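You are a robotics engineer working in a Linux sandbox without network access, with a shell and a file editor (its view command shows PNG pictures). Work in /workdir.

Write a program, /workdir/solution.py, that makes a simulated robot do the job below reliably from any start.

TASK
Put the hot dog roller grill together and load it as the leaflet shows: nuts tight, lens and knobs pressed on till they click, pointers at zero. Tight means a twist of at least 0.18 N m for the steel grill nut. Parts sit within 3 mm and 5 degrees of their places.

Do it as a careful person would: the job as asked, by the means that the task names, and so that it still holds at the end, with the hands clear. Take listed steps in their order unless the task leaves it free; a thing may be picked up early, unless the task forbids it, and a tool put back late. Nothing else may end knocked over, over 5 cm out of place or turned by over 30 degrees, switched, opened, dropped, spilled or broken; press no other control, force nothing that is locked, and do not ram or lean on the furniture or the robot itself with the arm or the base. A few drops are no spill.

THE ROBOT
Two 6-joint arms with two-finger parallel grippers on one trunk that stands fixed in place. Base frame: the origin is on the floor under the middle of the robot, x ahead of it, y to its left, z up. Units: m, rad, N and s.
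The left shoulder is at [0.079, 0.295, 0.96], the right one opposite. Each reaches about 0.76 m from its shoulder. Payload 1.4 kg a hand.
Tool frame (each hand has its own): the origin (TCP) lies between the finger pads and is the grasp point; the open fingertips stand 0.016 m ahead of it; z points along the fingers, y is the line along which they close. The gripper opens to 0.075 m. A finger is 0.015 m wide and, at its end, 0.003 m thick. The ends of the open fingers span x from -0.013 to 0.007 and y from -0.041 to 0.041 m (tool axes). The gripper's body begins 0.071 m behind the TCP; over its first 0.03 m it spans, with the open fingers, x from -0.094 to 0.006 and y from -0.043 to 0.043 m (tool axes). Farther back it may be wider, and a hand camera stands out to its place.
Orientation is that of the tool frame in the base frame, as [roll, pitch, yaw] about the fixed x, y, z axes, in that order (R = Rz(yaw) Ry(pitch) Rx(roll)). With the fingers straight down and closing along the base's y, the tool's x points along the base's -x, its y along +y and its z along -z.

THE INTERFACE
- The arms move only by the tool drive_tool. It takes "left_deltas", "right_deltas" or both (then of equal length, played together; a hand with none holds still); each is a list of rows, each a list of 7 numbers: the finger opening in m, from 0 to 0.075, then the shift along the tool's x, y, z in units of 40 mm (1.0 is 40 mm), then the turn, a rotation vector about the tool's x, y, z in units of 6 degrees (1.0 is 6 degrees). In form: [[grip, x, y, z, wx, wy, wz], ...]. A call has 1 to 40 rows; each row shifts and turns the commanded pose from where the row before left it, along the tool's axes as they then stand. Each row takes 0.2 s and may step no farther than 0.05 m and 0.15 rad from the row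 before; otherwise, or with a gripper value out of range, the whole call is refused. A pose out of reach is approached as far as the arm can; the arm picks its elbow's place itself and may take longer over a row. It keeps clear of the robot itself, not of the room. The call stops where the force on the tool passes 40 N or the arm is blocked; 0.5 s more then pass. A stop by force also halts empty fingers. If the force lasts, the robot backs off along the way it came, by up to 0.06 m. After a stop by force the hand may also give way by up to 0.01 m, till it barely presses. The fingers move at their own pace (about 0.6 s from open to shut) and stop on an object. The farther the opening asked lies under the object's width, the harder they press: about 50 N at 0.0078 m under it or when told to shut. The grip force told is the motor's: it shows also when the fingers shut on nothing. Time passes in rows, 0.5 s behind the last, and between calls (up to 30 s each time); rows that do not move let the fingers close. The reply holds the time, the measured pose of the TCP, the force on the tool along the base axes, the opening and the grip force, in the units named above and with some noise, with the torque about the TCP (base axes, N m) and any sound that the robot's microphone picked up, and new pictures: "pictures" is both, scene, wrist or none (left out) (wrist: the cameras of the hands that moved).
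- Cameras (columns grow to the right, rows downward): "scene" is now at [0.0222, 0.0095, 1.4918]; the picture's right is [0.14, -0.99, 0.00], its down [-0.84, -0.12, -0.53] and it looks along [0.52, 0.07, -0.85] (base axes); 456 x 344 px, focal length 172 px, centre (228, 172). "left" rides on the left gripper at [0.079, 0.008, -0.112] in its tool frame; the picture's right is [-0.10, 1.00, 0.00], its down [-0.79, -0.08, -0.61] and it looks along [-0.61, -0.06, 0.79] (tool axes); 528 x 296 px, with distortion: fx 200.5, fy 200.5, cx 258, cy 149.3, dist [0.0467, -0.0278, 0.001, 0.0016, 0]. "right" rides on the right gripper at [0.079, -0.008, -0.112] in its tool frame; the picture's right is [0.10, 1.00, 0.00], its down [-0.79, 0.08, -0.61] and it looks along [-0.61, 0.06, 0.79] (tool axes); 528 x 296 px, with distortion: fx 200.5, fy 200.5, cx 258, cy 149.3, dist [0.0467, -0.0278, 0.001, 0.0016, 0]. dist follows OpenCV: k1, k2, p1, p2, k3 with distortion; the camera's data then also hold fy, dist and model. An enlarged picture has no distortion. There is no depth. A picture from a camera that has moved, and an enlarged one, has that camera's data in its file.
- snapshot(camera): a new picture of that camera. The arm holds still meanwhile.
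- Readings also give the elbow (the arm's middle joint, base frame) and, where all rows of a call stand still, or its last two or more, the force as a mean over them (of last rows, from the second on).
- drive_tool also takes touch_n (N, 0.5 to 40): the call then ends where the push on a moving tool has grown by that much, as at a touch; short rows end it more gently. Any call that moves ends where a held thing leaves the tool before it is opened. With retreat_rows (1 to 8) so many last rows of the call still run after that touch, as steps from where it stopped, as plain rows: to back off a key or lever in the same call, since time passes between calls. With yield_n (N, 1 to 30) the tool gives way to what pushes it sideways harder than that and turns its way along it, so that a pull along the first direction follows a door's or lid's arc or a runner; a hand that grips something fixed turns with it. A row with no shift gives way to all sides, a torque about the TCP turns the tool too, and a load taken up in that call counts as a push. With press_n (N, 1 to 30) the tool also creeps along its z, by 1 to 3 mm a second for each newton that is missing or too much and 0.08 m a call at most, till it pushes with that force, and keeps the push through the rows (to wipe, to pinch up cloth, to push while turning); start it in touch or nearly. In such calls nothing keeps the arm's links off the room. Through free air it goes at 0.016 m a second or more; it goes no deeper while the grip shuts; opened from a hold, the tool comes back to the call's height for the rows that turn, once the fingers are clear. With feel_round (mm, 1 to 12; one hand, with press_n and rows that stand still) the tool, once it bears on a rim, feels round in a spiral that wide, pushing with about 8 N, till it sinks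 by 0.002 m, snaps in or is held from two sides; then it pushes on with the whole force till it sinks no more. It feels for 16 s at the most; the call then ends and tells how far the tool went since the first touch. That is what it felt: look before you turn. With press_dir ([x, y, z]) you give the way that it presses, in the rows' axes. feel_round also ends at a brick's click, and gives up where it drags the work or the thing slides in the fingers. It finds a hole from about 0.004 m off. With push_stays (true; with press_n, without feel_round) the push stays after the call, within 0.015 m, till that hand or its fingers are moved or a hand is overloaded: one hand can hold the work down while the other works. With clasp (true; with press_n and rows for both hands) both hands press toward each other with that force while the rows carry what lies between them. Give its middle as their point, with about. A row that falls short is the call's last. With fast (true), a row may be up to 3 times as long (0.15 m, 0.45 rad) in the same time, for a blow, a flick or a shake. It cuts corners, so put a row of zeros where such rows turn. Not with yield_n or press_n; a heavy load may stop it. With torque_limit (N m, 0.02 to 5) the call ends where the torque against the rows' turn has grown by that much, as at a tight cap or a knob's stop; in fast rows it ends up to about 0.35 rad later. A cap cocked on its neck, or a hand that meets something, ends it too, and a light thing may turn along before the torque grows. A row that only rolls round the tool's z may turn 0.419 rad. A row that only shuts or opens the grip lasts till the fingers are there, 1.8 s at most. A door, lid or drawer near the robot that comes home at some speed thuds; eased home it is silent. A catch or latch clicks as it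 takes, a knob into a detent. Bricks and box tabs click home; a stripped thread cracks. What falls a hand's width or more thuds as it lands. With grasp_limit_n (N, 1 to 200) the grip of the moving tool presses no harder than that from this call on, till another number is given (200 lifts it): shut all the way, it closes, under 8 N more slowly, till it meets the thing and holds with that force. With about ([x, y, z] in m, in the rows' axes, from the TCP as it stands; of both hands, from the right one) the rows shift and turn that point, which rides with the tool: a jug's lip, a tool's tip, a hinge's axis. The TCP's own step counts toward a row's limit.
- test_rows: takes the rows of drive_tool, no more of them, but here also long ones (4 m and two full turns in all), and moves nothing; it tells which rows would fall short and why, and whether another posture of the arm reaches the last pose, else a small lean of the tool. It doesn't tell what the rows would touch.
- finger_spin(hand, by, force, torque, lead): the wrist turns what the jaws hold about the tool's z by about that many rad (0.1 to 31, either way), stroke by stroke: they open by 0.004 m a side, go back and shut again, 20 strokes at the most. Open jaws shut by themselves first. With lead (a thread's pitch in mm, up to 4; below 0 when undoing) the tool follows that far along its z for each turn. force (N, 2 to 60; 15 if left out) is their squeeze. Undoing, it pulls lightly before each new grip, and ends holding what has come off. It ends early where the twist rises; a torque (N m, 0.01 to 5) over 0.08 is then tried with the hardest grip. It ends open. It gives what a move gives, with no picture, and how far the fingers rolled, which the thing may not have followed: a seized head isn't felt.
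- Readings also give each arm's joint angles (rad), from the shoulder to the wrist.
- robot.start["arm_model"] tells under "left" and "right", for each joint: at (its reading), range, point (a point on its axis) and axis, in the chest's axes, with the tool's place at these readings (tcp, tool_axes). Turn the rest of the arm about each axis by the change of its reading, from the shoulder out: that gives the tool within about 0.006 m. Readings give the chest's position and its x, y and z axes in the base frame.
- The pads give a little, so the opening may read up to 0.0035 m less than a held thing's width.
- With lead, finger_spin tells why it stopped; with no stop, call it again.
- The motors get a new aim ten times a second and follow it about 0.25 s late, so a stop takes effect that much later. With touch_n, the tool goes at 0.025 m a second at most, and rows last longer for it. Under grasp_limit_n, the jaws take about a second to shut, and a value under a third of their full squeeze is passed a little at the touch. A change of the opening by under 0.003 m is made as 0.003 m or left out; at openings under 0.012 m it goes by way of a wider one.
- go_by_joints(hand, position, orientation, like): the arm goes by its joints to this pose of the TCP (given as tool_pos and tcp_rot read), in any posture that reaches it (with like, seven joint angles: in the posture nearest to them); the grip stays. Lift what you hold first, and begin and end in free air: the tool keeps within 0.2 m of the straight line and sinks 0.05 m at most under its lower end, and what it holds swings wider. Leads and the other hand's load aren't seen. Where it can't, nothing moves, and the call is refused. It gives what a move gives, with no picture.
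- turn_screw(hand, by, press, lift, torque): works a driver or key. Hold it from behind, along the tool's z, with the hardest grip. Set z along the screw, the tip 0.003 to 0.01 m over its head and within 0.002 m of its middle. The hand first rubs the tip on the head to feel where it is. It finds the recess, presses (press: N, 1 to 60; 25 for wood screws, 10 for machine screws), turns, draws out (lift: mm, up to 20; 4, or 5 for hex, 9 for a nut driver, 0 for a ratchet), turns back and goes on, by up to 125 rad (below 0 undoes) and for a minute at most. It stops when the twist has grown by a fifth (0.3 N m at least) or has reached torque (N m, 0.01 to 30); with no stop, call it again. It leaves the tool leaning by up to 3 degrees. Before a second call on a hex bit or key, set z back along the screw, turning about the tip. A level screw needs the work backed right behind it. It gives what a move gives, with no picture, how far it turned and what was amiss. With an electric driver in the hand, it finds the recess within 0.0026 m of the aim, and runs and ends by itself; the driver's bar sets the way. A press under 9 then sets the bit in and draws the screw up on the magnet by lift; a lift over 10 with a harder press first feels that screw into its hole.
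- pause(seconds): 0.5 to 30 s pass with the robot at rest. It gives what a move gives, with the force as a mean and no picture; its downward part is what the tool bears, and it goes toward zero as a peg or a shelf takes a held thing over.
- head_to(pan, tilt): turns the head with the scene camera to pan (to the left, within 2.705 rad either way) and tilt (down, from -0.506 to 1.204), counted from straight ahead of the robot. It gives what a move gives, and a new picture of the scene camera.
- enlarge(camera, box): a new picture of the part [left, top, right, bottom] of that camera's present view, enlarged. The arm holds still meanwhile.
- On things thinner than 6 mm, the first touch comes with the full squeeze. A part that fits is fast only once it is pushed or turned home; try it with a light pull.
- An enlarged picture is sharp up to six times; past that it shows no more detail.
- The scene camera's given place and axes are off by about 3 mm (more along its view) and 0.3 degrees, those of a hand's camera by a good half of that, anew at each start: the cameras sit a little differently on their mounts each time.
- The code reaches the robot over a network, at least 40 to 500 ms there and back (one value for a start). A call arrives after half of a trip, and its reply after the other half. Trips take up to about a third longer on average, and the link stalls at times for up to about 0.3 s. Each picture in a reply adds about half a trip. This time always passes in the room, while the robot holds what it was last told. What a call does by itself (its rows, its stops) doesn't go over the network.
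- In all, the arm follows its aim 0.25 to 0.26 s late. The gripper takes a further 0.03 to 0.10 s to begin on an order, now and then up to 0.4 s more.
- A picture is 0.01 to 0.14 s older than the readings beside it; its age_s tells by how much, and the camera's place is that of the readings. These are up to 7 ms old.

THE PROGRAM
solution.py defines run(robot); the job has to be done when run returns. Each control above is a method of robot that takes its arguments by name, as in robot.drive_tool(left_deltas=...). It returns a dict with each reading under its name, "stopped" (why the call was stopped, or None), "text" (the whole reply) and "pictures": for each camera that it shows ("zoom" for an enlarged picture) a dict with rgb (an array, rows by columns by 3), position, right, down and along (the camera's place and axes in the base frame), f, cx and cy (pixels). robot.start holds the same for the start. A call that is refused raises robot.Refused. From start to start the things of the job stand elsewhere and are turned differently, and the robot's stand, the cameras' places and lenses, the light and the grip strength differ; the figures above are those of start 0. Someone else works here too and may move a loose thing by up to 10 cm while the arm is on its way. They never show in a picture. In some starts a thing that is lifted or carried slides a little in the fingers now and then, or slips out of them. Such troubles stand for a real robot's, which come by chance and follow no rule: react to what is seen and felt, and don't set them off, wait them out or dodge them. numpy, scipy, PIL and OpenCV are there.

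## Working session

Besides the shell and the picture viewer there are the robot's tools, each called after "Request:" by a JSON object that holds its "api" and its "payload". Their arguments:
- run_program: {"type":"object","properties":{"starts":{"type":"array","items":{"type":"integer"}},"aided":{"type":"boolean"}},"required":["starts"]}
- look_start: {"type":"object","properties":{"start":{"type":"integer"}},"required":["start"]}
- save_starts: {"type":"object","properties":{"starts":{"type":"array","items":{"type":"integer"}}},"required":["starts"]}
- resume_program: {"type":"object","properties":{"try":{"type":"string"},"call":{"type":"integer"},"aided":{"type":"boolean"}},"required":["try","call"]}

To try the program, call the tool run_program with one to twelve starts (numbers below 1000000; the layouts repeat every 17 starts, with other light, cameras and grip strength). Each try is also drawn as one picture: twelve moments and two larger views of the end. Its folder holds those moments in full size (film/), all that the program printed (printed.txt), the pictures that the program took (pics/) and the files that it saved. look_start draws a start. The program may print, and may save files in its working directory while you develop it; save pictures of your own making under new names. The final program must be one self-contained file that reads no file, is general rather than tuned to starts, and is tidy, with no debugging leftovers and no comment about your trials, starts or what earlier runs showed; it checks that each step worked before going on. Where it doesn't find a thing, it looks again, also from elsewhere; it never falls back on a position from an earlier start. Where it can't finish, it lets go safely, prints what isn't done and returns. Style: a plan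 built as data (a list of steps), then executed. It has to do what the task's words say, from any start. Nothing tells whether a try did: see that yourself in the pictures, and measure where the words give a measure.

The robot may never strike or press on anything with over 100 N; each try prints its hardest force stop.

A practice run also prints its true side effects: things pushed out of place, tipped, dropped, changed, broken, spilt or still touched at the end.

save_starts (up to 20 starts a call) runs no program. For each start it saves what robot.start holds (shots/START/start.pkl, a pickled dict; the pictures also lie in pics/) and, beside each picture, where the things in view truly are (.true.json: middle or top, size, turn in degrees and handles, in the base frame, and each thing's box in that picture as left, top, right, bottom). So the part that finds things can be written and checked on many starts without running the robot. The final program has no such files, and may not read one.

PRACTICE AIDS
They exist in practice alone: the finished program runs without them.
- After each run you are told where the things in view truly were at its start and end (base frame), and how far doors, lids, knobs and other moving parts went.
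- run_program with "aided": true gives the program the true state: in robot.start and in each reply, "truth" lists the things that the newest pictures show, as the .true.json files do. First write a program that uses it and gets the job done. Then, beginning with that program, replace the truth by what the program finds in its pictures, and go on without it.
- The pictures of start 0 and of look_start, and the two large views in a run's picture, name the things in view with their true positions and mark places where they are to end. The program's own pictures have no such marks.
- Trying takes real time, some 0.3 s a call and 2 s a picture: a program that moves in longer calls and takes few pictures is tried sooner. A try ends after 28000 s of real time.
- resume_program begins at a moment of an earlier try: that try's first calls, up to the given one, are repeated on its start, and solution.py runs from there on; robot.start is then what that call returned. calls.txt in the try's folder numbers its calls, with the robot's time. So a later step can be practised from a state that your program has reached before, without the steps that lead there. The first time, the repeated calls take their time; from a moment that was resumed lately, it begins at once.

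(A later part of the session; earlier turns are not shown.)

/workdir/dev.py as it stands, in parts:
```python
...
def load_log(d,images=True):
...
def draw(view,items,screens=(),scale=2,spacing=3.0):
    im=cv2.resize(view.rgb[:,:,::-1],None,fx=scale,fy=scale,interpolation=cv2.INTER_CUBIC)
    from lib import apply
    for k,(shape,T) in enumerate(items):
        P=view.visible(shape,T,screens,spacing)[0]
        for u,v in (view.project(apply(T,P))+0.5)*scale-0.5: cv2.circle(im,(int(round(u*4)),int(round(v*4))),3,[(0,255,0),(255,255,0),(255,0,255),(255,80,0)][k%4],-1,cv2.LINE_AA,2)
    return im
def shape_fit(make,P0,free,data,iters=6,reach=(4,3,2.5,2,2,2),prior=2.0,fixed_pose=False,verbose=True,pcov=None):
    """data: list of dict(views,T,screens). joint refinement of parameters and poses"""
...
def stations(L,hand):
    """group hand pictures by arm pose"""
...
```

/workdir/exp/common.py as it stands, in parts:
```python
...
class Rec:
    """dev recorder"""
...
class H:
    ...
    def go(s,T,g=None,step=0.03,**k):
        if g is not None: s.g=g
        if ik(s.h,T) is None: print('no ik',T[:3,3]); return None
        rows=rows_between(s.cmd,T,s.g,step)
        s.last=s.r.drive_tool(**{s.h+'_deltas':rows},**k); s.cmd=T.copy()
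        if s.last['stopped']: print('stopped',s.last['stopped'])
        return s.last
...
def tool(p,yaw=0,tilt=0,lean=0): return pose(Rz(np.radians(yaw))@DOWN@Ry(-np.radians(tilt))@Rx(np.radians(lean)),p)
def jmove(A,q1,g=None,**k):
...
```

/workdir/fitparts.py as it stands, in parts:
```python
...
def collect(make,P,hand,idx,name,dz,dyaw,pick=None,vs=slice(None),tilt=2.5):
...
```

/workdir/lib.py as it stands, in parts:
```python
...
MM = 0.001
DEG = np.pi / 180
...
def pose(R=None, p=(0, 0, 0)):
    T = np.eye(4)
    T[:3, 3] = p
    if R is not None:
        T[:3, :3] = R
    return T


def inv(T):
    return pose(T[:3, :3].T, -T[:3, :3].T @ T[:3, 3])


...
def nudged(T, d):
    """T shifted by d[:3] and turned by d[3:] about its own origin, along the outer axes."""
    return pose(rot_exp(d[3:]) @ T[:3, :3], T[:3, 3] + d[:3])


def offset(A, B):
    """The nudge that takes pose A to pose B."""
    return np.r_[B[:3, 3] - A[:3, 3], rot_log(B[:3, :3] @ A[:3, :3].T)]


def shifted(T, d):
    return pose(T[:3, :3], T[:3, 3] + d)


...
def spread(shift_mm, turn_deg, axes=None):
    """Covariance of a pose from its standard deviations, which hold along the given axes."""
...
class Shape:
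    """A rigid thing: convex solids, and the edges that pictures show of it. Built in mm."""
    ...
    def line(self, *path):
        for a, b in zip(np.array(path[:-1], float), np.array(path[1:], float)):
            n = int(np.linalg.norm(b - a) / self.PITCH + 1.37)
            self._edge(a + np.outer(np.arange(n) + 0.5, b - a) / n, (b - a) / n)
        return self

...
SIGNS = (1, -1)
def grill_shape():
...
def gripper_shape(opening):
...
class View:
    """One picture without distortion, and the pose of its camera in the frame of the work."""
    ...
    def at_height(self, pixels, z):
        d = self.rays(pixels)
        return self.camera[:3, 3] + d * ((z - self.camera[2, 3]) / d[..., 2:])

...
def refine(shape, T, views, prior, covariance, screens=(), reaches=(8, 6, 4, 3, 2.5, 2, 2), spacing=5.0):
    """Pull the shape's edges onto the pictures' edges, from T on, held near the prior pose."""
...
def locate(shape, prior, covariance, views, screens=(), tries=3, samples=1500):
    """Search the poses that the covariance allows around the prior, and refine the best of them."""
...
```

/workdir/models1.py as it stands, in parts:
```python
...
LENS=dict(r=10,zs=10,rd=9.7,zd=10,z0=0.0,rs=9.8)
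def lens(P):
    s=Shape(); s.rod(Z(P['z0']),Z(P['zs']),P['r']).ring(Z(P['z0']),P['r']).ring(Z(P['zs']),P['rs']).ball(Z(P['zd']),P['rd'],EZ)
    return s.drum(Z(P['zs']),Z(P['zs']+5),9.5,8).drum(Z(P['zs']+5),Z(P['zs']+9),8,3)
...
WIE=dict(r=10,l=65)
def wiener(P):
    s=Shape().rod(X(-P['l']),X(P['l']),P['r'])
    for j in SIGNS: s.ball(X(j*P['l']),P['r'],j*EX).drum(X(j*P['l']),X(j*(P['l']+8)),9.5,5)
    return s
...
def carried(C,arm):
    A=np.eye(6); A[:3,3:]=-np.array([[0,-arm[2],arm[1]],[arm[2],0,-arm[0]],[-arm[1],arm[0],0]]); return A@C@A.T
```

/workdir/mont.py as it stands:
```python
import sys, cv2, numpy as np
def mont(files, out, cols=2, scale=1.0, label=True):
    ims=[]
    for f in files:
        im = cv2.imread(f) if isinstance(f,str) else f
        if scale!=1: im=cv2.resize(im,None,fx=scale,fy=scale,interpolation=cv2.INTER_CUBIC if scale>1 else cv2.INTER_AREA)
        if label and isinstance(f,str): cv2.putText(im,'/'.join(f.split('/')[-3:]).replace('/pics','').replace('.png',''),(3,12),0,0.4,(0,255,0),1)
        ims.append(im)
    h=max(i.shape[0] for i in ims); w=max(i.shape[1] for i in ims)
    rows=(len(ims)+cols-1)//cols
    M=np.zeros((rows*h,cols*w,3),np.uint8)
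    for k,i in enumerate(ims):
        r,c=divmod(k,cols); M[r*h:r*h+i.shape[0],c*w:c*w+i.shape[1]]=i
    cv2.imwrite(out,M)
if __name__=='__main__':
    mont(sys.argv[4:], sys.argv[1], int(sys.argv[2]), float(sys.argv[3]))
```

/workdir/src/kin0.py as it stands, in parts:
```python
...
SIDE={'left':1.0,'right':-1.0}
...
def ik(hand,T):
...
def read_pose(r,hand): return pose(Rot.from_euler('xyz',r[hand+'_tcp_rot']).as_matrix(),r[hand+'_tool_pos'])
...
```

View /workdir/v/a.png

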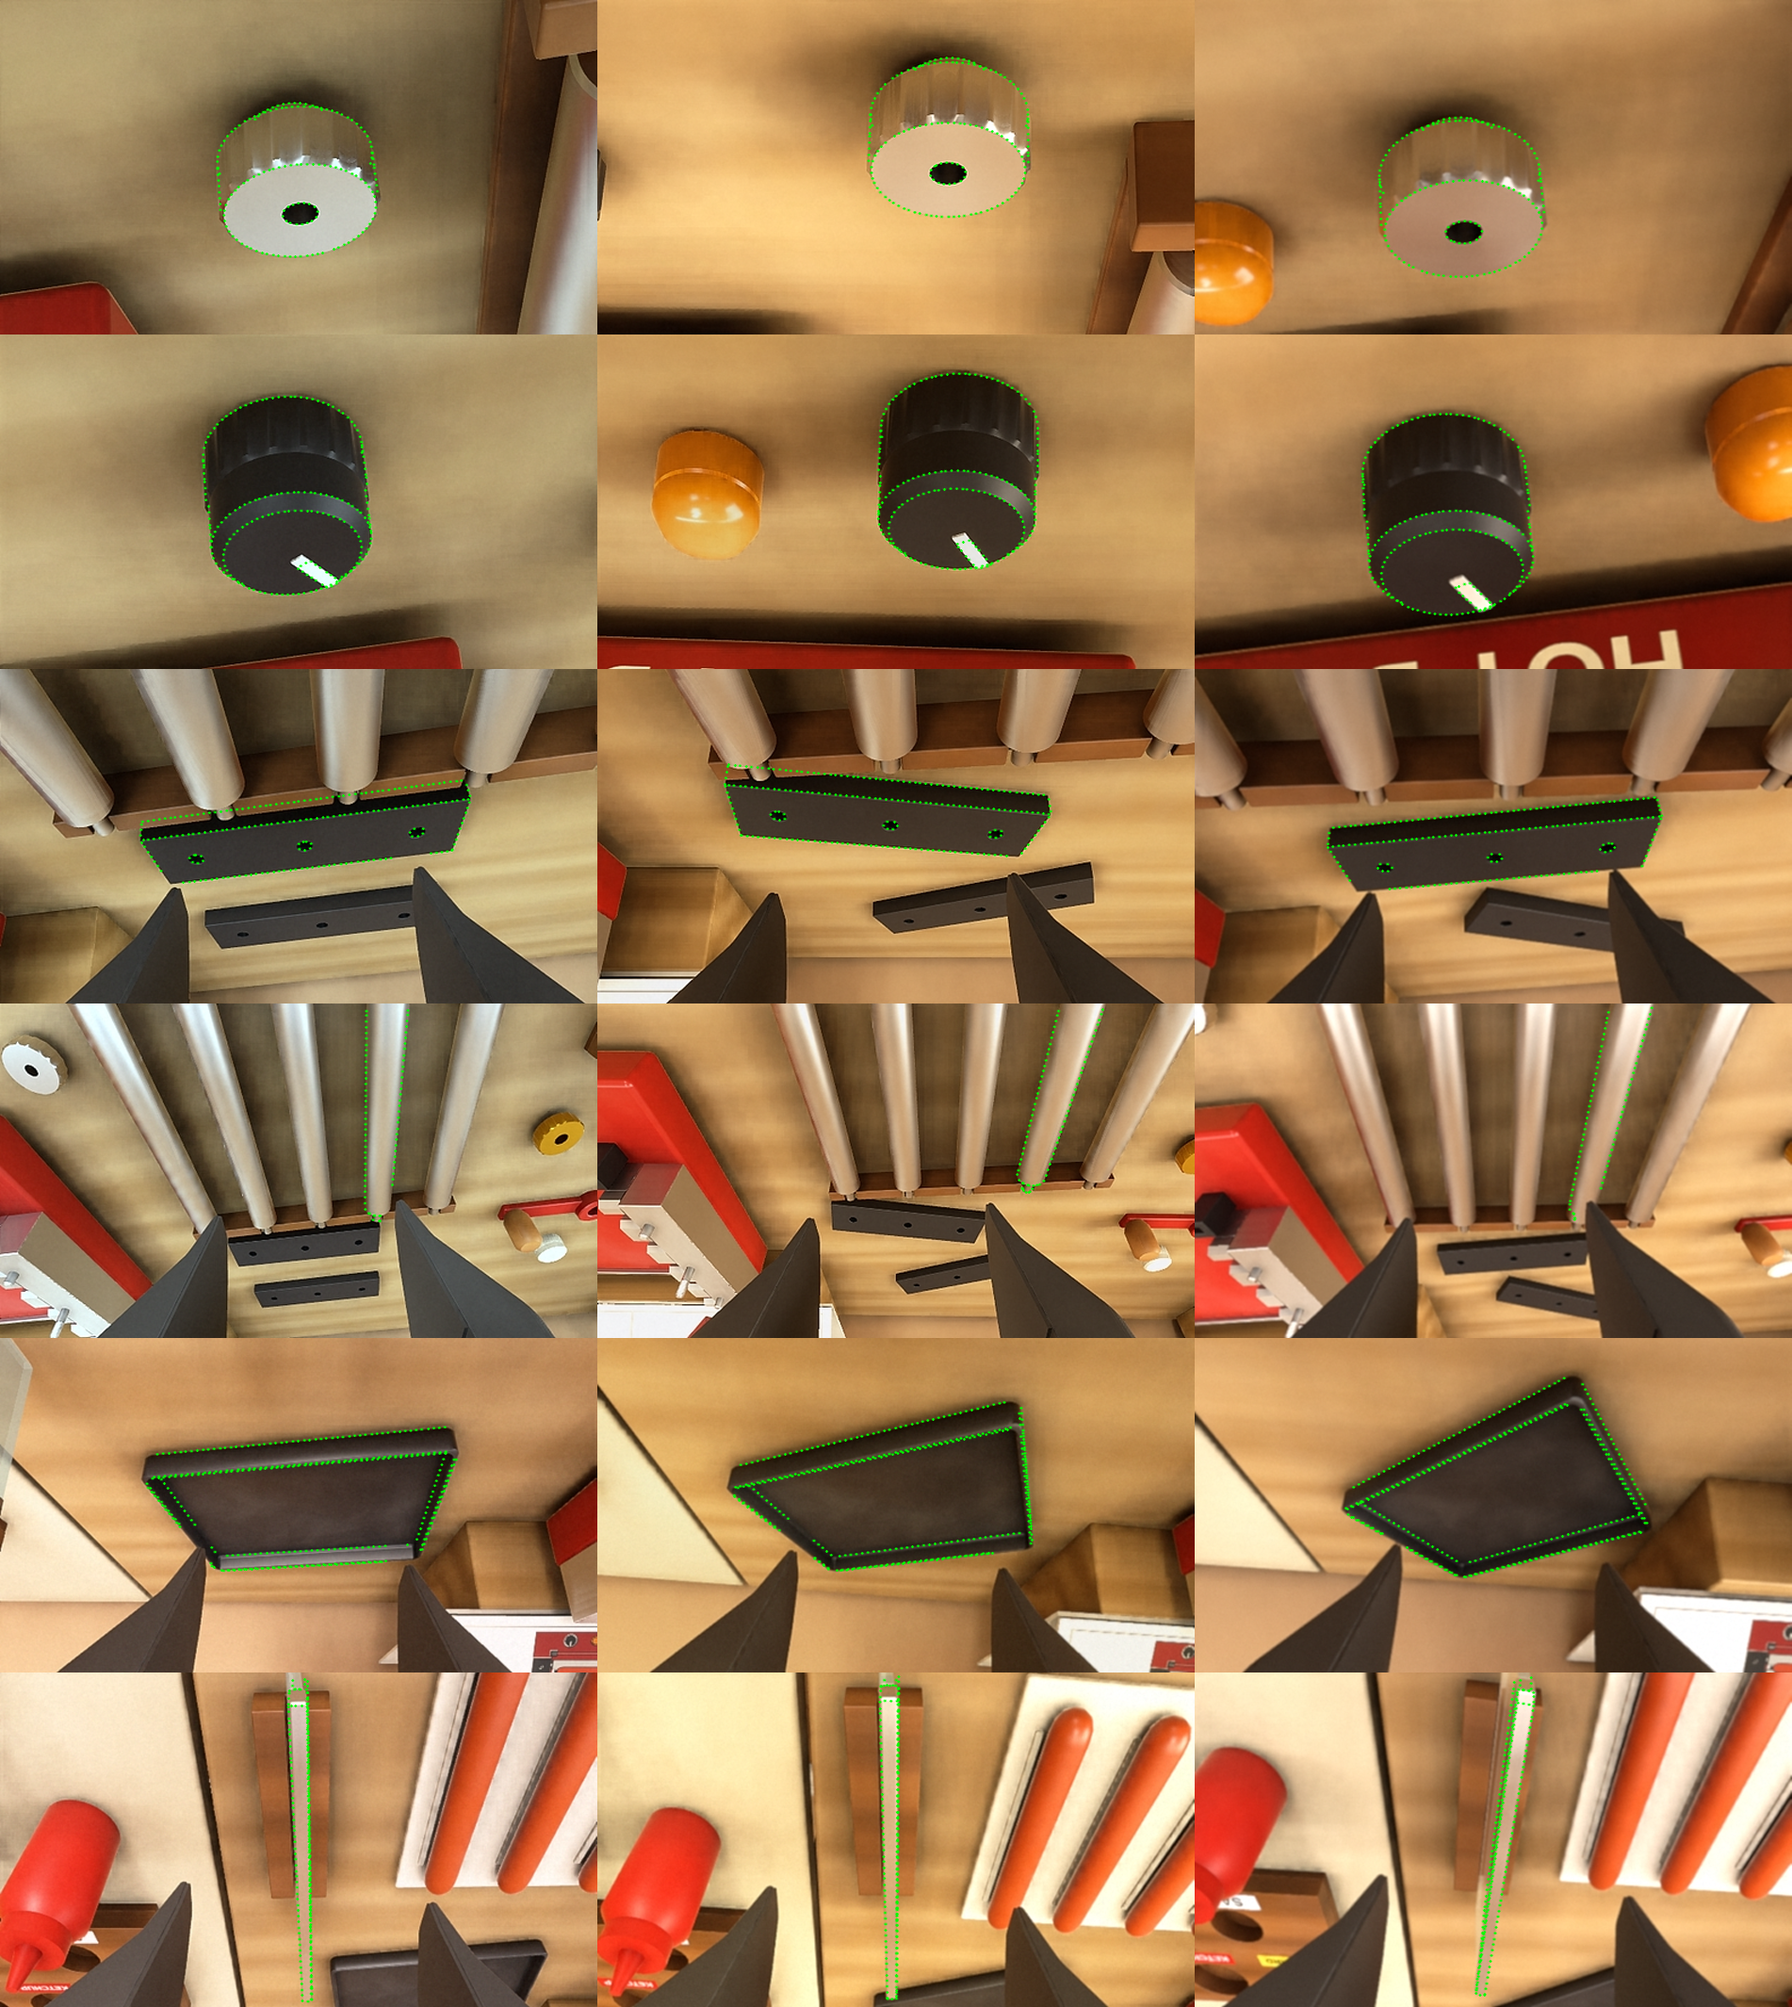

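```bash
cd /workdir && ls runs/006_start10/pics | grep png | tr '\n' ' '; python3 - <<'E'
from dev import *
import pickle
L=load_log(6,False)
for n,name,k,r in L:
    if name=='enlarge': print(n,k,os.path.basename(r['pictures']['zoom']['file']),{a:np.round(b,3) for a,b in r['pictures']['zoom'].items() if a in('f','cx','cy','along')})
for s in range(17):
    r=pickle.load(open(f'shots/{s}/start.pkl','rb')); print(s,r['chest position'],np.round(r['chest axes'],3).ravel()[[1,2,5]],r['head pan, tilt'],round(r['pictures']['scene']['f']),round(r['pictures']['left']['f']),r['pictures']['left']['rgb'].shape)
E
python3 mont.py v/a.png 2 1.7 runs/008_start4/pics/002_zoom.png runs/008_start16/pics/006_zoom.png
```

```text
000_left.png 000_right.png 000_scene.png 002_left.png 003_zoom.png 005_left.png 007_zoom.png 009_left.png 010_zoom.png 012_left.png 013_zoom.png 015_left.png 017_zoom.png 020_zoom.png 021_zoom.png 024_zoom.png 029_zoom.png 030_zoom.png 034_zoom.png 035_zoom.png 038_zoom.png 039_zoom.png 043_zoom.png 044_zoom.png 3 {'camera': 'left', 'box': [171, 94, 347, 193]} 003_zoom.png {'along': array([ 0.605, -0.062, -0.794]), 'f': np.float64(601.7), 'cx': np.float64(261.5), 'cy': np.float64(165.3)}
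6 {'camera': 'left', 'box': [171, 94, 347, 192]} 007_zoom.png {'along': array([ 0.606, -0.064, -0.793]), 'f': np.float64(606.2), 'cx': np.float64(261.5), 'cy': np.float64(167.0)}
9 {'camera': 'left', 'box': [170, 94, 346, 193]} 010_zoom.png {'along': array([ 0.608, -0.059, -0.792]), 'f': np.float64(601.1), 'cx': np.float64(264.5), 'cy': np.float64(165.5)}
12 {'camera': 'left', 'box': [170, 92, 346, 191]} 013_zoom.png {'along': array([ 0.608, -0.059, -0.791]), 'f': np.float64(601.7), 'cx': np.float64(264.5), 'cy': np.float64(171.3)}
15 {'camera': 'left', 'box': [170, 92, 346, 191]} 017_zoom.png {'along': array([ 0.609, -0.059, -0.791]), 'f': np.float64(601.7), 'cx': np.float64(264.5), 'cy': np.float64(171.3)}
17 {'camera': 'scene', 'box': [63, 50, 194, 148]} 020_zoom.png {'along': array([ 0.473,  0.053, -0.879]), 'f': np.float64(818.1), 'cx': np.float64(574.4), 'cy': np.float64(426.1)}
18 {'camera': 'scene', 'box': [120, 73, 196, 130]} 021_zoom.png {'along': array([ 0.473,  0.053, -0.879]), 'f': np.float64(1410.2), 'cx': np.float64(648.0), 'cy': np.float64(595.0)}
21 {'camera': 'scene', 'box': [63, 50, 194, 148]} 024_zoom.png {'along': array([ 0.473,  0.053, -0.879]), 'f': np.float64(818.1), 'cx': np.float64(574.4), 'cy': np.float64(426.1)}
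24 {'camera': 'scene', 'box': [152, 95, 282, 193]} 029_zoom.png {'along': array([ 0.473,  0.053, -0.879]), 'f': np.float64(824.4), 'cx': np.float64(266.6), 'cy': np.float64(270.2)}
25 {'camera': 'scene', 'box': [201, 115, 277, 172]} 030_zoom.png {'along': array([ 0.473,  0.053, -0.879]), 'f': np.float64(1410.2), 'cx': np.float64(162.0), 'cy': np.float64(343.0)}
28 {'camera': 'scene', 'box': [61, 45, 191, 143]} 034_zoom.png {'along': array([ 0.473,  0.053, -0.879]), 'f': np.float64(824.4), 'cx': np.float64(585.8), 'cy': np.float64(445.6)}
29 {'camera': 'scene', 'box': [115, 64, 191, 121]} 035_zoom.png {'along': array([ 0.473,  0.053, -0.879]), 'f': np.float64(1410.2), 'cx': np.float64(678.0), 'cy': np.float64(649.0)}
31 {'camera': 'scene', 'box': [126, 42, 256, 140]} 038_zoom.png {'along': array([ 0.473,  0.053, -0.879]), 'f': np.float64(824.4), 'cx': np.float64(357.8), 'cy': np.float64(456.1)}
32 {'camera': 'scene', 'box': [179, 73, 255, 131]} 039_zoom.png {'along': array([ 0.473,  0.053, -0.879]), 'f': np.float64(1394.0), 'cx': np.float64(293.2), 'cy': np.float64(587.2)}
35 {'camera': 'scene', 'box': [123, 95, 253, 193]} 043_zoom.png {'along': array([ 0.473,  0.053, -0.879]), 'f': np.float64(824.4), 'cx': np.float64(368.3), 'cy': np.float64(270.2)}
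36 {'camera': 'scene', 'box': [166, 101, 242, 158]} 044_zoom.png {'along': array([ 0.473,  0.053, -0.879]), 'f': np.float64(1410.2), 'cx': np.float64(372.0), 'cy': np.float64(427.0)}
0 [-0.0, 0.0002, 0.9598] [0. 0. 0.] [0.138, 1.012] 172 200 (296, 528, 3)
1 [0.0001, 0.0001, 0.9601] [-0.  0.  0.] [0.044, 0.869] 196 200 (296, 528, 3)
2 [-0.0001, 0.0001, 0.9601] [0. 0. 0.] [0.623, 1.073] 214 200 (296, 528, 3)
3 [-0.0001, 0.0002, 0.96] [-0.  0.  0.] [-0.185, 1.082] 173 200 (296, 528, 3)
4 [0.0002, -0.0001, 0.96] [-0.  0.  0.] [-0.056, 0.916] 201 200 (296, 528, 3)
5 [-0.0, -0.0002, 0.9602] [0. 0. 0.] [-0.464, 1.114] 195 200 (296, 528, 3)
6 [-0.0002, -0.0, 0.9601] [-0.  0.  0.] [-0.056, 1.035] 213 200 (296, 528, 3)
7 [0.0001, 0.0, 0.9597] [0. 0. 0.] [-0.044, 0.885] 232 200 (296, 528, 3)
8 [-0.0001, -0.0, 0.9599] [-0.  0.  0.] [-0.08, 0.845] 195 200 (296, 528, 3)
9 [-0.0001, 0.0001, 0.96] [-0.  0.  0.] [0.045, 0.892] 211 200 (296, 528, 3)
10 [0.0001, 0.0, 0.96] [0. 0. 0.] [0.112, 1.075] 235 200 (296, 528, 3)
11 [0.0001, 0.0, 0.9601] [-0.  0.  0.] [0.063, 0.995] 191 200 (296, 528, 3)
12 [0.0001, -0.0, 0.9599] [-0.  0.  0.] [0.117, 0.935] 235 200 (296, 528, 3)
13 [-0.0, -0.0001, 0.96] [-0.  0.  0.] [-0.014, 0.986] 170 200 (296, 528, 3)
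14 [0.0001, -0.0001, 0.9603] [-0.  0.  0.] [-0.023, 1.065] 205 200 (296, 528, 3)
15 [0.0001, 0.0001, 0.96] [0. 0. 0.] [-0.532, 1.112] 206 200 (296, 528, 3)
16 [0.0001, 0.0, 0.96] [0. 0. 0.] [0.084, 1.056] 224 200 (296, 528, 3)
```

View /workdir/v/a.png

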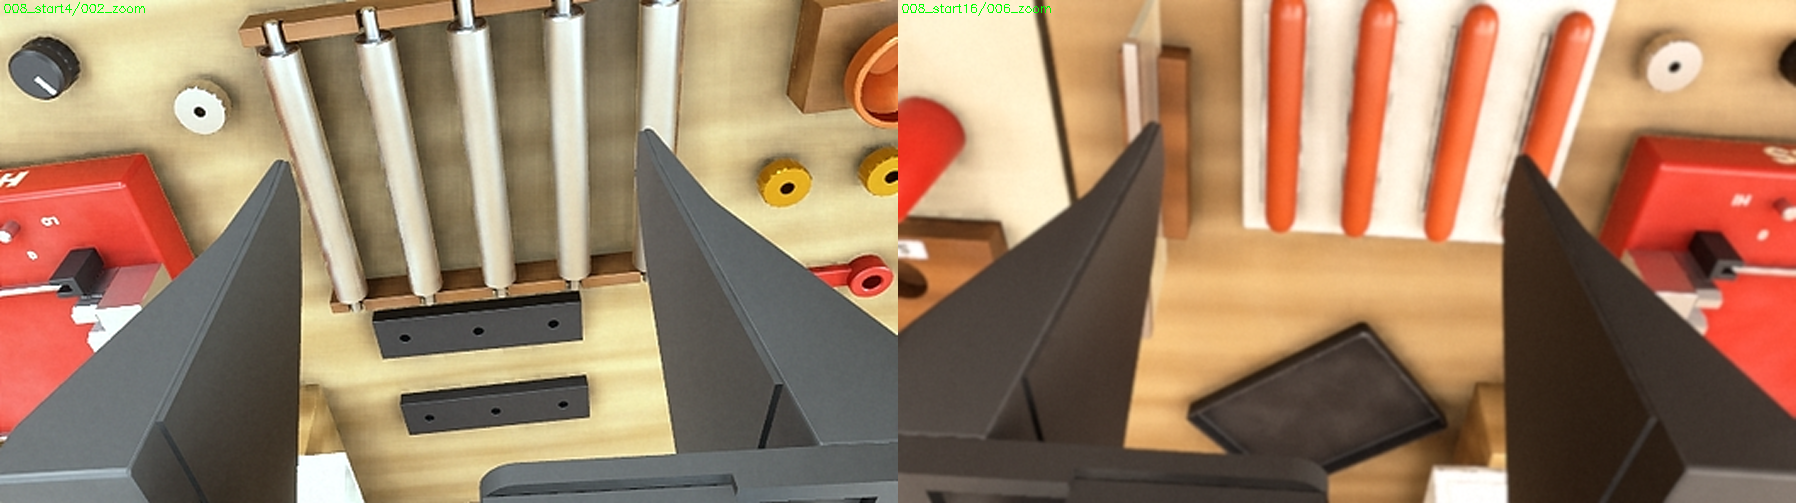

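```bash
cd /workdir && cat >> models1.py <<'E'
FIN=dict(t0=3.0,t1=4.4,t2=6.2,t3=10,t4=15,b0=-6.5,b1=-13,b2=-20,b3=-29,b4=-42,y0=0.0,xf=7,zt=16)
def fingers(P,opening):
    s=Shape(); h=opening*500+P['y0']
    for j in SIGNS:
        s.line(*[(P['xf'],j*(h+P[f't{i}']),z) for i,z in enumerate((P['zt'],5,-5,-20,-35))])
        s.line((P['xf'],j*(h+P['t0']),P['zt']),(P['xf'],j*h,P['zt']),*[(P[f'b{i}'],j*h,z) for i,z in enumerate((P['zt'],8,0,-10,-25))])
    return s
E
cat > t1.py <<'E'
from fitparts import *
def mount(h): return pose(Rotation.from_euler('xyz',[-37.77,0,90+(5.55 if h=='left' else -5.55)],degrees=True).as_matrix(),np.array([79,7.77 if h=='left' else -7.77,-112.45])*MM)
data=[]
for L in logs:
    for h in ('left','right'):
        st=stations(L,h); s=st[1]; v=s['views'][0]
        print(h,(offset(mount(h),inv(s['tool'])@v.camera)*[1e3,1e3,1e3,57,57,57]).round(2), round(s['open'],4))
        vs=[v]+[t['views'][0] for t in st[2:5:2]]
        for v in vs: v.camera=mount(h)
        C=carried(spread(2,.4),-mount(h)[:3,3])
        data.append(dict(views=vs[:1],T=locate(fingers(FIN,.075),np.eye(4),C,vs[:1]).T,prior=np.eye(4),cov=C,screens=[]))
P=shape_fit(lambda P:fingers(P,.075),FIN,[k for k in FIN if k not in('y0','xf','zt')],data,12,(6,6,5,4,4,3,3,2.5))
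for d in data: print(round(d['share'],2),(offset(np.eye(4),d['T'])*[1e3,1e3,1e3,57,57,57]).round(2))
ims=[draw(d['views'][0],[(fingers(P,.075),d['T'])],[],1.2,5) for d in data[:3]]
for s in stations(load_log(6),'left')[1:6]:
    v=s['views'][-1]; v.camera=mount('left'); S=fingers(P,s['open']); f=locate(S,np.eye(4),carried(spread(2,.4),-mount('left')[:3,3]),[v]); print(s['open'],round(f.share,2),(offset(np.eye(4),f.T)*[1e3,1e3,1e3,57,57,57]).round(2))
    ims.append(draw(v,[(S,f.T)],[],1.2,5))
ims=ims[:6]
d=collect(wiener,WIE,'right',[0,1],'smoked wiener',0,0,lambda t:t[1:3]); P=shape_fit(wiener,WIE,['r'],d,4)
ims+=[draw(e['views'][0],[(wiener(P),e['T'])],e['screens'],1.2,5) for e in d[2::4]]
data=[]
for L in logs:
  for s in stations(L,'left')[2:]:
    for v in s['views']:
        if v.f<700: continue
        hsv=cv2.cvtColor(v.rgb,cv2.COLOR_RGB2HSV); m=cv2.morphologyEx(((hsv[...,1]>190)&(hsv[...,0]>10)&(hsv[...,0]<25)&(hsv[...,2]>150)).astype(np.uint8),cv2.MORPH_CLOSE,np.ones((25,25)))
        n,l,st,c=cv2.connectedComponentsWithStats(m)
        if n<2: continue
        i=1+st[1:,4].argmax()
        if st[i,4]<3000 or st[i,0]==0 or st[i,0]+st[i,2]>526: continue
        p=v.at_height(c[i],.75)-[0,0,.01]; T=pose(None,p); C=spread(4,2.5); f=locate(lens(LENS),T,C,[v],samples=4000); data.append(dict(views=[v],T=f.T,prior=T,cov=C,screens=[]))
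P=shape_fit(lens,LENS,['zs','rd','zd','rs'],data,10,(6,6,5,4,4,3,3,2.5))
ims+=[draw(e['views'][0],[(lens(P),e['T'])],e['screens'],1.2,5) for e in data[:3]]
mont(ims,'v/a.png',3)
E
python3 t1.py
```

```text
left [ 0.46 -0.02 -0.22  0.02 -0.03  0.  ] 0.075
right [-0.15  1.22  0.5  -0.08  0.01 -0.24] 0.075
left [-0.39 -0.21 -0.22  0.03  0.07  0.14] 0.0749
right [-0.96 -0.5   0.39 -0.08  0.01 -0.03] 0.0749
left [ 0.19  0.03  0.17 -0.06  0.04  0.24] 0.0751
right [ 0.15  1.02  0.1  -0.07  0.04  0.03] 0.0751
0 share 0.406 max step 6.05
11 share 0.876 max step 0.01
t0=2.47(0.17) t1=4.52 t2=5.91 t3=10.85(0.17) t4=17.28(0.20) b0=-4.57(0.48) b1=-11.83(0.37) b2=-18.42(0.32) b3=-24.60(0.30) b4=-35.08(0.35)
0.89 [-0.38  1.54 -0.38 -0.23 -0.15 -0.03]
0.88 [-1.46  1.59 -3.85 -0.04 -0.21 -0.07]
0.88 [-2.04 -2.    0.92  0.01 -0.28  0.13]
0.89 [-2.12 -1.01 -4.67  0.08 -0.33  0.11]
0.84 [-0.7   0.33 -1.19  0.19 -0.25 -0.22]
0.87 [ 1.74  1.23 -1.29 -0.14 -0.11  0.02]
0.075 0.75 [-3.67 -2.07  0.47  0.15 -0.17  0.08]
0.0501 0.77 [-3.59 -2.06  0.23  0.04 -0.16  0.14]
0.03 0.71 [-3.35 -2.04 -0.08  0.11 -0.19  0.23]
0.012 0.64 [-2.47 -1.92 -1.35  0.09 -0.13  0.27]
0.0 0.41 [-3.73 -2.41 -2.01  0.59 -0.29  0.15]
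smoked wiener [np.float64(0.97), np.float64(0.98), np.float64(0.91), np.float64(0.88), np.float64(0.96), np.float64(0.92), np.float64(0.92), np.float64(0.84), np.float64(0.95), np.float64(0.95), np.float64(0.91), np.float64(0.81)]
0 share 0.893 max step 0.3
3 share 0.923 max step 0.01
r=9.73
0 share 0.419 max step 0.47
9 share 0.62 max step 0.01
zs=9.09(0.15) rd=10.10 zd=8.28(0.17) rs=10.11
```

View /workdir/v/a.png

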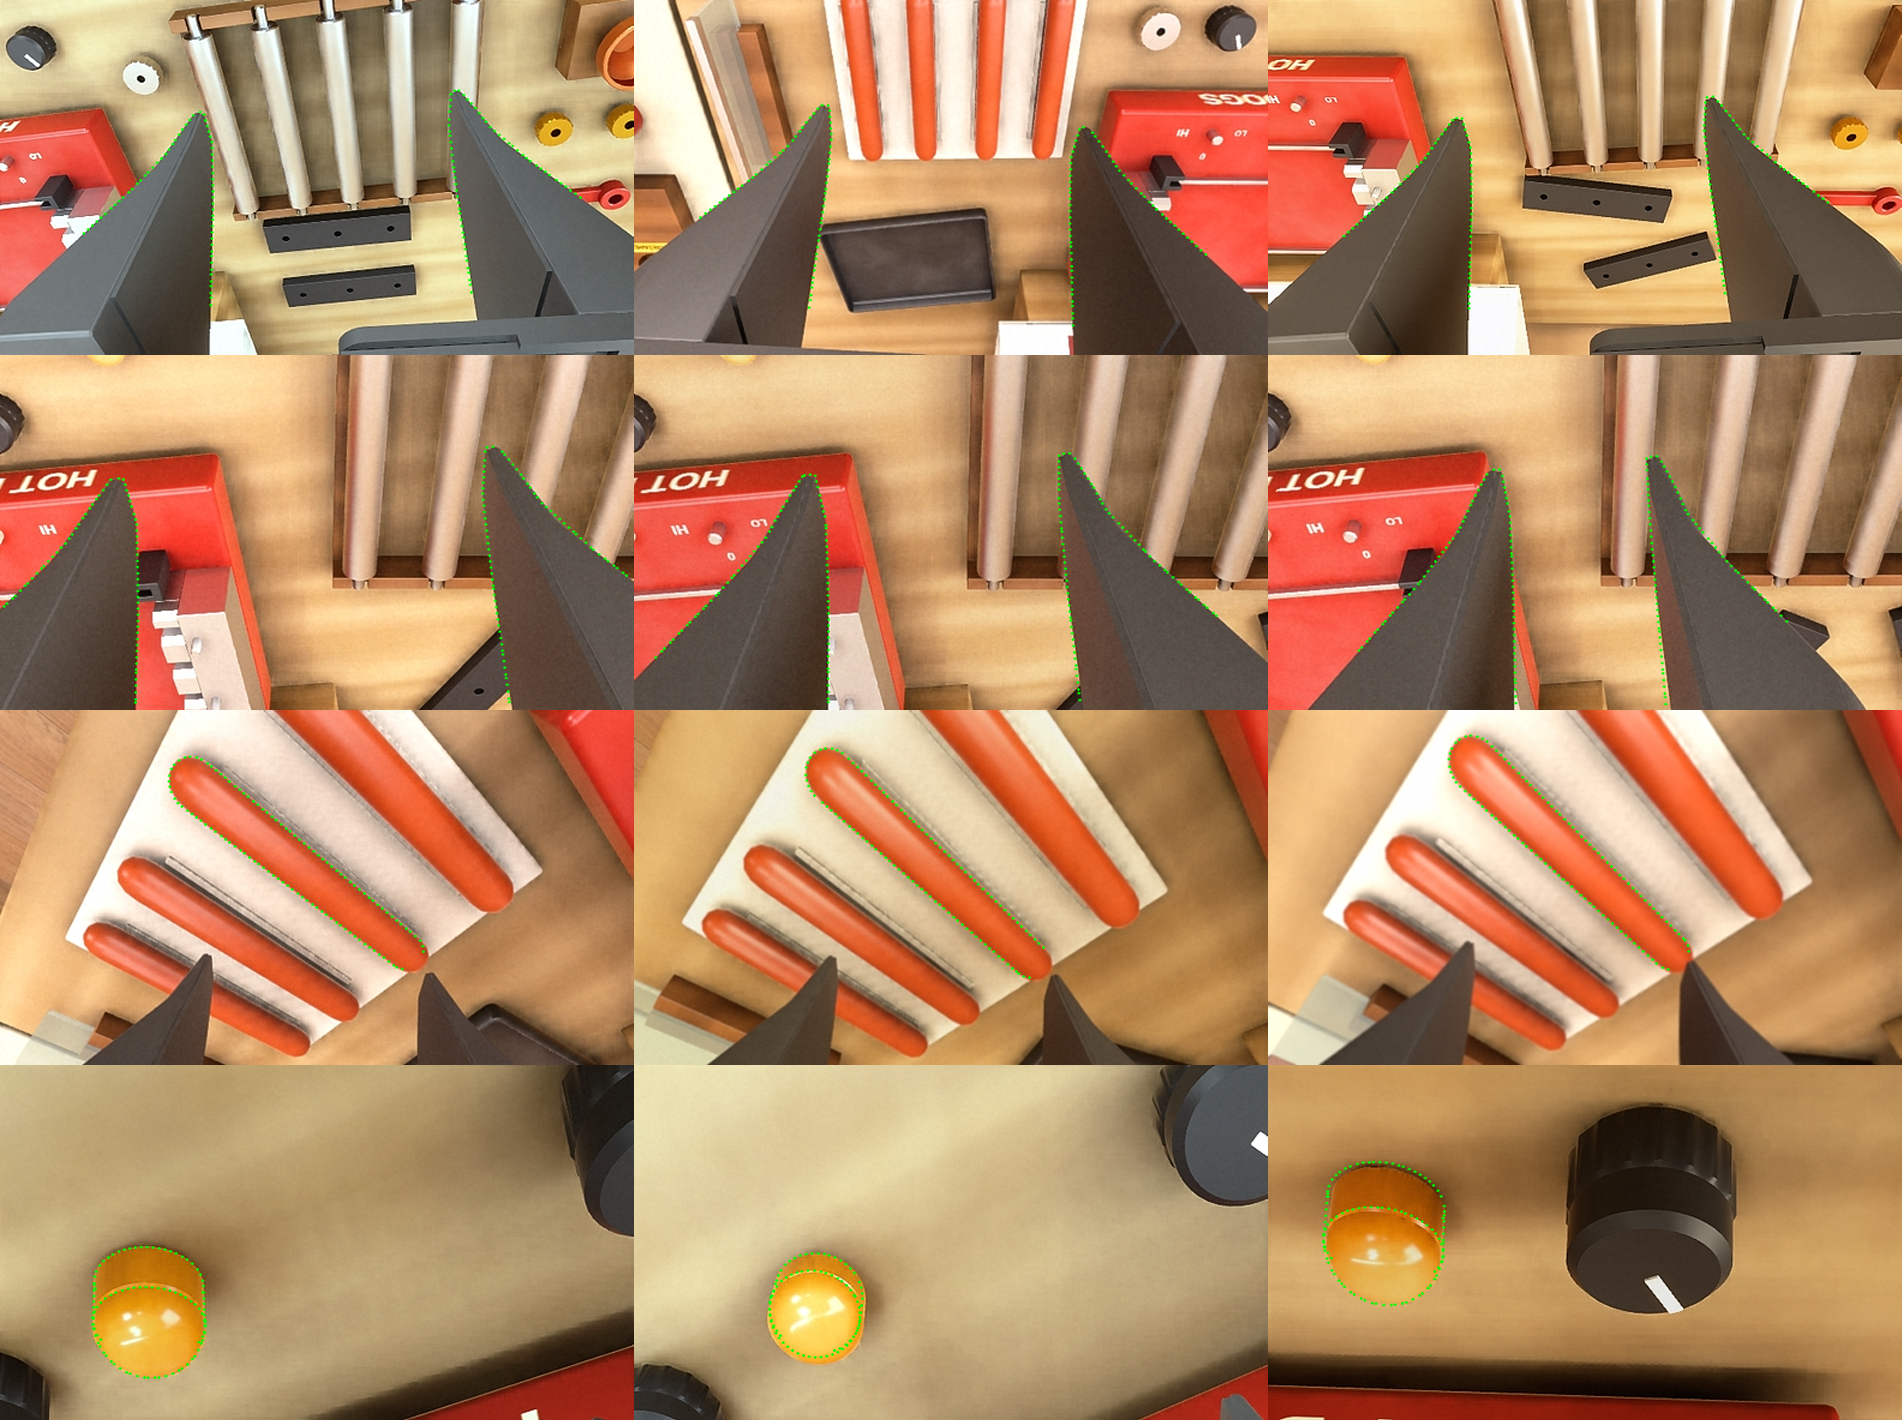

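```bash
cd /workdir && cat > exp/e6.py <<'E'
def run(robot):
    robot=Rec(robot); arms={h:H(robot,h) for h in SIDE}; L,R=arms['left'],arms['right']
    G=np.array([t['centre'] for t in robot.start['truth'] if t['name']=='roller grill'][0]); G[2]=.74
    park=np.array([-1.0,-0.3,2.0,1.4,1.57,0])
    jmove(R,ik('right',tool([.36,-.3,1.0]))); jmove(R,park)
    jmove(L,ik('left',tool([.36,.3,1.0])),0.03)
    T=tool(G+[.0,.04,.13],-20,25); jmove(L,ik('left',shifted(T,[-.03,0,.04]))); L.go(T)
    for s in (0.5,1,3): L.last=robot.pause(seconds=s)
    box=[108,30,372,178]
    robot.enlarge(camera='left',box=box)
    for ax in np.eye(3):
        for sg in [1]*6+[-1]*12+[1]*6:
            T=shifted(T,ax*sg*0.6*MM); L.go(T); robot.enlarge(camera='left',box=box)
    for w in np.eye(3):
        for sg in [1]*3+[-1]*6+[1]*3:
            T=nudged(T,np.r_[0,0,0,w*sg*0.3*DEG]); L.go(T); robot.enlarge(camera='left',box=box)
    T=tool(G+[.02,.02,.09],-25,25); L.go(T,0.0); L.go(T)
    L.go(shifted(T,[0,0,-.04]),step=0.004,touch_n=4)
    z=[[0.,0,0,0,0,0,0]]
    for k in range(2): L.last=robot.drive_tool(left_deltas=z*3)
    L.cmd=read_pose(L.last,'left'); T=L.cmd
    for d in [-1]*10+[1]*20:
        T=shifted(T,[0,0,d*MM]); L.go(T)
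    L.go(shifted(T,[0,0,-.03]),step=0.004,touch_n=8)
    L.last=robot.drive_tool(left_deltas=z*3)
    L.last=robot.drive_tool(left_deltas=z*10,press_n=10,press_dir=list(read_pose(L.last,'left')[:3,:3].T@[0,0,-1]))
    L.last=robot.drive_tool(left_deltas=z*3)
    L.cmd=read_pose(L.last,'left'); L.go(shifted(L.cmd,[0,0,.05]))
E
cat src/kin0.py lib.py exp/common.py exp/e6.py > solution.py
```

```text
(no output)
```

Request:
{"api": "run_program", "payload": {"starts": [0,6,11], "aided": true}}

```text
start 0: the program ran to its end; ended at 190 s after 263 calls; force stops 0; side effects: none; picture: runs/009_start0/film.png
truly, at the start (base frame, m): roller grill middle [0.57, 0.015, 0.795], turned -90.0 degrees; black drip pan middle [0.71, -0.352, 0.748], turned -79.0 degrees; grill roller middle [0.462, 0.427, 0.76], turned 2.0 degrees; grill roller middle [0.463, 0.377, 0.76], turned 2.0 degrees; grill roller middle [0.465, 0.327, 0.76], turned 2.0 degrees; grill roller middle [0.467, 0.277, 0.76], turned 2.0 degrees; grill roller middle [0.468, 0.226, 0.76], turned 2.0 degrees; axle cover middle [0.644, 0.315, 0.746], turned -6.0 degrees; axle cover middle [0.768, 0.318, 0.746], turned 57.0 degrees; splash guard middle [0.475, -0.403, 0.782], turned -7.0 degrees; smoked wiener middle [0.468, -0.173, 0.756], turned 0.0 degrees; smoked wiener middle [0.468, -0.223, 0.756], turned 0.0 degrees; smoked wiener middle [0.468, -0.277, 0.756], turned 0.0 degrees; smoked wiener middle [0.468, -0.323, 0.756], turned 0.0 degrees; steel grill nut middle [0.425, 0.138, 0.749], turned -26.0 degrees; grill knob middle [0.367, 0.066, 0.751], turned -109.0 degrees
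truly, at the end (base frame, m): roller grill middle [0.57, 0.015, 0.795], turned -90.0 degrees; black drip pan middle [0.71, -0.352, 0.748], turned -79.0 degrees; grill roller middle [0.462, 0.427, 0.76], turned 2.0 degrees; grill roller middle [0.463, 0.377, 0.76], turned 2.0 degrees; grill roller middle [0.465, 0.327, 0.76], turned 2.0 degrees; grill roller middle [0.467, 0.277, 0.76], turned 2.0 degrees; grill roller middle [0.468, 0.226, 0.76], turned 2.0 degrees; axle cover middle [0.644, 0.315, 0.746], turned -6.0 degrees; axle cover middle [0.768, 0.318, 0.746], turned 57.0 degrees; splash guard middle [0.475, -0.403, 0.782], turned -7.0 degrees; smoked wiener middle [0.468, -0.173, 0.756], turned 0.0 degrees; smoked wiener middle [0.468, -0.223, 0.756], turned 0.0 degrees; smoked wiener middle [0.468, -0.277, 0.756], turned 0.0 degrees; smoked wiener middle [0.468, -0.323, 0.756], turned 0.0 degrees; steel grill nut middle [0.425, 0.138, 0.749], turned -26.0 degrees; grill knob middle [0.367, 0.066, 0.751], turned -109.0 degrees
no ik [0.59  0.035 0.83 ]
no ik [0.59  0.035 0.83 ]
stopped stopped in row 6 (left hand): the force on the tool changed by as much as was asked; the commanded pose now lies on the row's line, as far along as the tool got

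start 6: the program ran to its end; ended at 242 s after 263 calls; force stops 0; side effects: none; picture: runs/009_start6/film.png
truly, at the start (base frame, m): roller grill middle [0.57, 0.015, 0.795], turned -90.0 degrees; black drip pan middle [0.722, -0.308, 0.748], turned 22.0 degrees; grill roller middle [0.512, 0.448, 0.76], turned -7.0 degrees; grill roller middle [0.505, 0.399, 0.76], turned -7.0 degrees; grill roller middle [0.499, 0.349, 0.76], turned -7.0 degrees; grill roller middle [0.493, 0.3, 0.76], turned -7.0 degrees; grill roller middle [0.486, 0.249, 0.76], turned -7.0 degrees; axle cover middle [0.788, 0.315, 0.746], turned -7.0 degrees; axle cover middle [0.68, 0.339, 0.746], turned 178.0 degrees; splash guard middle [0.501, -0.391, 0.782], turned 3.0 degrees; smoked wiener middle [0.468, -0.174, 0.756], turned 0.0 degrees; smoked wiener middle [0.468, -0.224, 0.756], turned 0.0 degrees; smoked wiener middle [0.468, -0.277, 0.756], turned 0.0 degrees; smoked wiener middle [0.468, -0.324, 0.756], turned 0.0 degrees; steel grill nut middle [0.445, 0.182, 0.749], turned -116.0 degrees; grill knob middle [0.36, 0.032, 0.751], turned 139.0 degrees
truly, at the end (base frame, m): roller grill middle [0.57, 0.015, 0.795], turned -90.0 degrees; black drip pan middle [0.722, -0.308, 0.748], turned 22.0 degrees; grill roller middle [0.512, 0.448, 0.76], turned -7.0 degrees; grill roller middle [0.505, 0.399, 0.76], turned -7.0 degrees; grill roller middle [0.499, 0.349, 0.76], turned -7.0 degrees; grill roller middle [0.493, 0.3, 0.76], turned -7.0 degrees; grill roller middle [0.486, 0.249, 0.76], turned -7.0 degrees; axle cover middle [0.788, 0.315, 0.746], turned -7.0 degrees; axle cover middle [0.68, 0.339, 0.746], turned 178.0 degrees; splash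 guard middle [0.501, -0.391, 0.782], turned 3.0 degrees; smoked wiener middle [0.468, -0.174, 0.756], turned 0.0 degrees; smoked wiener middle [0.468, -0.224, 0.756], turned 0.0 degrees; smoked wiener middle [0.468, -0.277, 0.756], turned 0.0 degrees; smoked wiener middle [0.468, -0.324, 0.756], turned 0.0 degrees; steel grill nut middle [0.445, 0.182, 0.749], turned -116.0 degrees; grill knob middle [0.36, 0.032, 0.751], turned 139.0 degrees
no ik [0.59  0.035 0.83 ]
no ik [0.59  0.035 0.83 ]
stopped stopped in row 4 (left hand): the force on the tool changed by as much as was asked; the commanded pose now lies on the row's line, as far along as the tool got

start 11: the program ran to its end; ended at 198 s after 263 calls; force stops 0; side effects: none; picture: runs/009_start11/film.png
truly, at the start (base frame, m): roller grill middle [0.57, 0.015, 0.795], turned -90.0 degrees; black drip pan middle [0.689, -0.293, 0.748], turned -166.0 degrees; grill roller middle [0.481, 0.425, 0.76], turned 1.0 degrees; grill roller middle [0.482, 0.375, 0.76], turned 1.0 degrees; grill roller middle [0.483, 0.325, 0.76], turned 1.0 degrees; grill roller middle [0.484, 0.275, 0.76], turned 1.0 degrees; grill roller middle [0.486, 0.223, 0.76], turned 1.0 degrees; axle cover middle [0.634, 0.302, 0.746], turned 3.0 degrees; axle cover middle [0.711, 0.344, 0.746], turned 179.0 degrees; splash guard middle [0.483, -0.403, 0.782], turned 11.0 degrees; smoked wiener middle [0.465, -0.159, 0.756], turned -3.0 degrees; smoked wiener middle [0.462, -0.209, 0.756], turned -3.0 degrees; smoked wiener middle [0.459, -0.262, 0.756], turned -3.0 degrees; smoked wiener middle [0.456, -0.309, 0.756], turned -3.0 degrees; steel grill nut middle [0.408, 0.158, 0.749], turned 178.0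 degrees; grill knob middle [0.387, 0.103, 0.751], turned -4.0 degrees
truly, at the end (base frame, m): roller grill middle [0.57, 0.015, 0.795], turned -90.0 degrees; black drip pan middle [0.689, -0.293, 0.748], turned -166.0 degrees; grill roller middle [0.481, 0.425, 0.76], turned 1.0 degrees; grill roller middle [0.482, 0.375, 0.76], turned 1.0 degrees; grill roller middle [0.483, 0.325, 0.76], turned 1.0 degrees; grill roller middle [0.484, 0.275, 0.76], turned 1.0 degrees; grill roller middle [0.486, 0.223, 0.76], turned 1.0 degrees; axle cover middle [0.634, 0.302, 0.746], turned 3.0 degrees; axle cover middle [0.711, 0.344, 0.746], turned 179.0 degrees; splash guard middle [0.483, -0.403, 0.782], turned 11.0 degrees; smoked wiener middle [0.465, -0.159, 0.756], turned -3.0 degrees; smoked wiener middle [0.462, -0.209, 0.756], turned -3.0 degrees; smoked wiener middle [0.459, -0.262, 0.756], turned -3.0 degrees; smoked wiener middle [0.456, -0.309, 0.756], turned -3.0 degrees; steel grill nut middle [0.408, 0.158, 0.749], turned 178.0 degrees; grill knob middle [0.387, 0.103, 0.751], turned -4.0 degrees
no ik [0.59  0.035 0.83 ]
no ik [0.59  0.035 0.83 ]
stopped stopped in row 2 (left hand): the force on the tool changed by as much as was asked; the commanded pose now lies on the row's line, as far along as the tool got
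```

```bash
cd /workdir && cat > t1.py <<'E'
from dev import *
from lib import *
sys.path.insert(0,'src'); import kin0
from models1 import carried
import matplotlib; matplotlib.use('Agg'); import matplotlib.pyplot as plt
S=grill_shape(); fig,ax=plt.subplots(6,3,figsize=(18,16))
for c,run in enumerate(['runs/009_start0','runs/009_start6','runs/009_start11']):
    L=load_log(run); G=pose(None,(.57,.015,.74)); out=[]; prev=None; last=None; cmd=None
    for n,name,k,r in L:
        if 'left_tool_pos' in r: last=r
        if name=='pause': print('pause',(np.array(r['left_tool_pos'])*1e3).round(2),r['left_joint angles'])
        if name=='enlarge':
            T=kin0.read_pose(last,'left'); v=View(r['pictures']['zoom']); scr=[(gripper_shape(.03),T,3*MM)]
            C=carried(spread(6,3),G[:3,3]-T[:3,3])
            f=locate(S,G,C,[v],scr,samples=5000) if prev is None else refine(S,prev,[v],G,C,scr)
            prev=f.T; true=G@inv(f.T)@T; out.append((T,true,f.share))
    T0,U0,_=out[0]; rd=np.array([offset(T0,o[0]) for o in out]); tr=np.array([offset(U0,o[1]) for o in out]); print(np.mean([o[2] for o in out]))
    cm=np.zeros((1,6))
    for a in range(3):
        for sg in [1]*6+[-1]*12+[1]*6: cm=np.r_[cm,cm[-1:]+np.eye(6)[a]*sg*.6*MM]
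    for a in range(3):
        for sg in [1]*3+[-1]*6+[1]*3: cm=np.r_[cm,cm[-1:]+np.eye(6)[3+a]*sg*.3*DEG]
    for a in range(6):
        u=1e3 if a<3 else 57.3
        ax[a,c].plot(cm[:,a]*u,'k',rd[:,a]*u,'b.-',tr[:,a]*u,'r.-'); ax[a,c].grid()
    if c==0:
      for n,name,k,r in L[-39:]:
        print(n,name,len(k.get('left_deltas',[])),(np.array(r['left_tool_pos'])*1e3).round(1),np.round(r['left_contact_force'],1),np.round(r['left_moment'],2),r.get('left_mean force'))
      print(L[-3][3]['text'])
plt.tight_layout(); plt.savefig('v/a.png',dpi=90)
E
python3 t1.py
```

```text
Traceback (most recent call last):
  File "/workdir/t1.py", line 5, in <module>
    import matplotlib; matplotlib.use('Agg'); import matplotlib.pyplot as plt
    ^^^^^^^^^^^^^^^^^
ModuleNotFoundError: No module named 'matplotlib'
```

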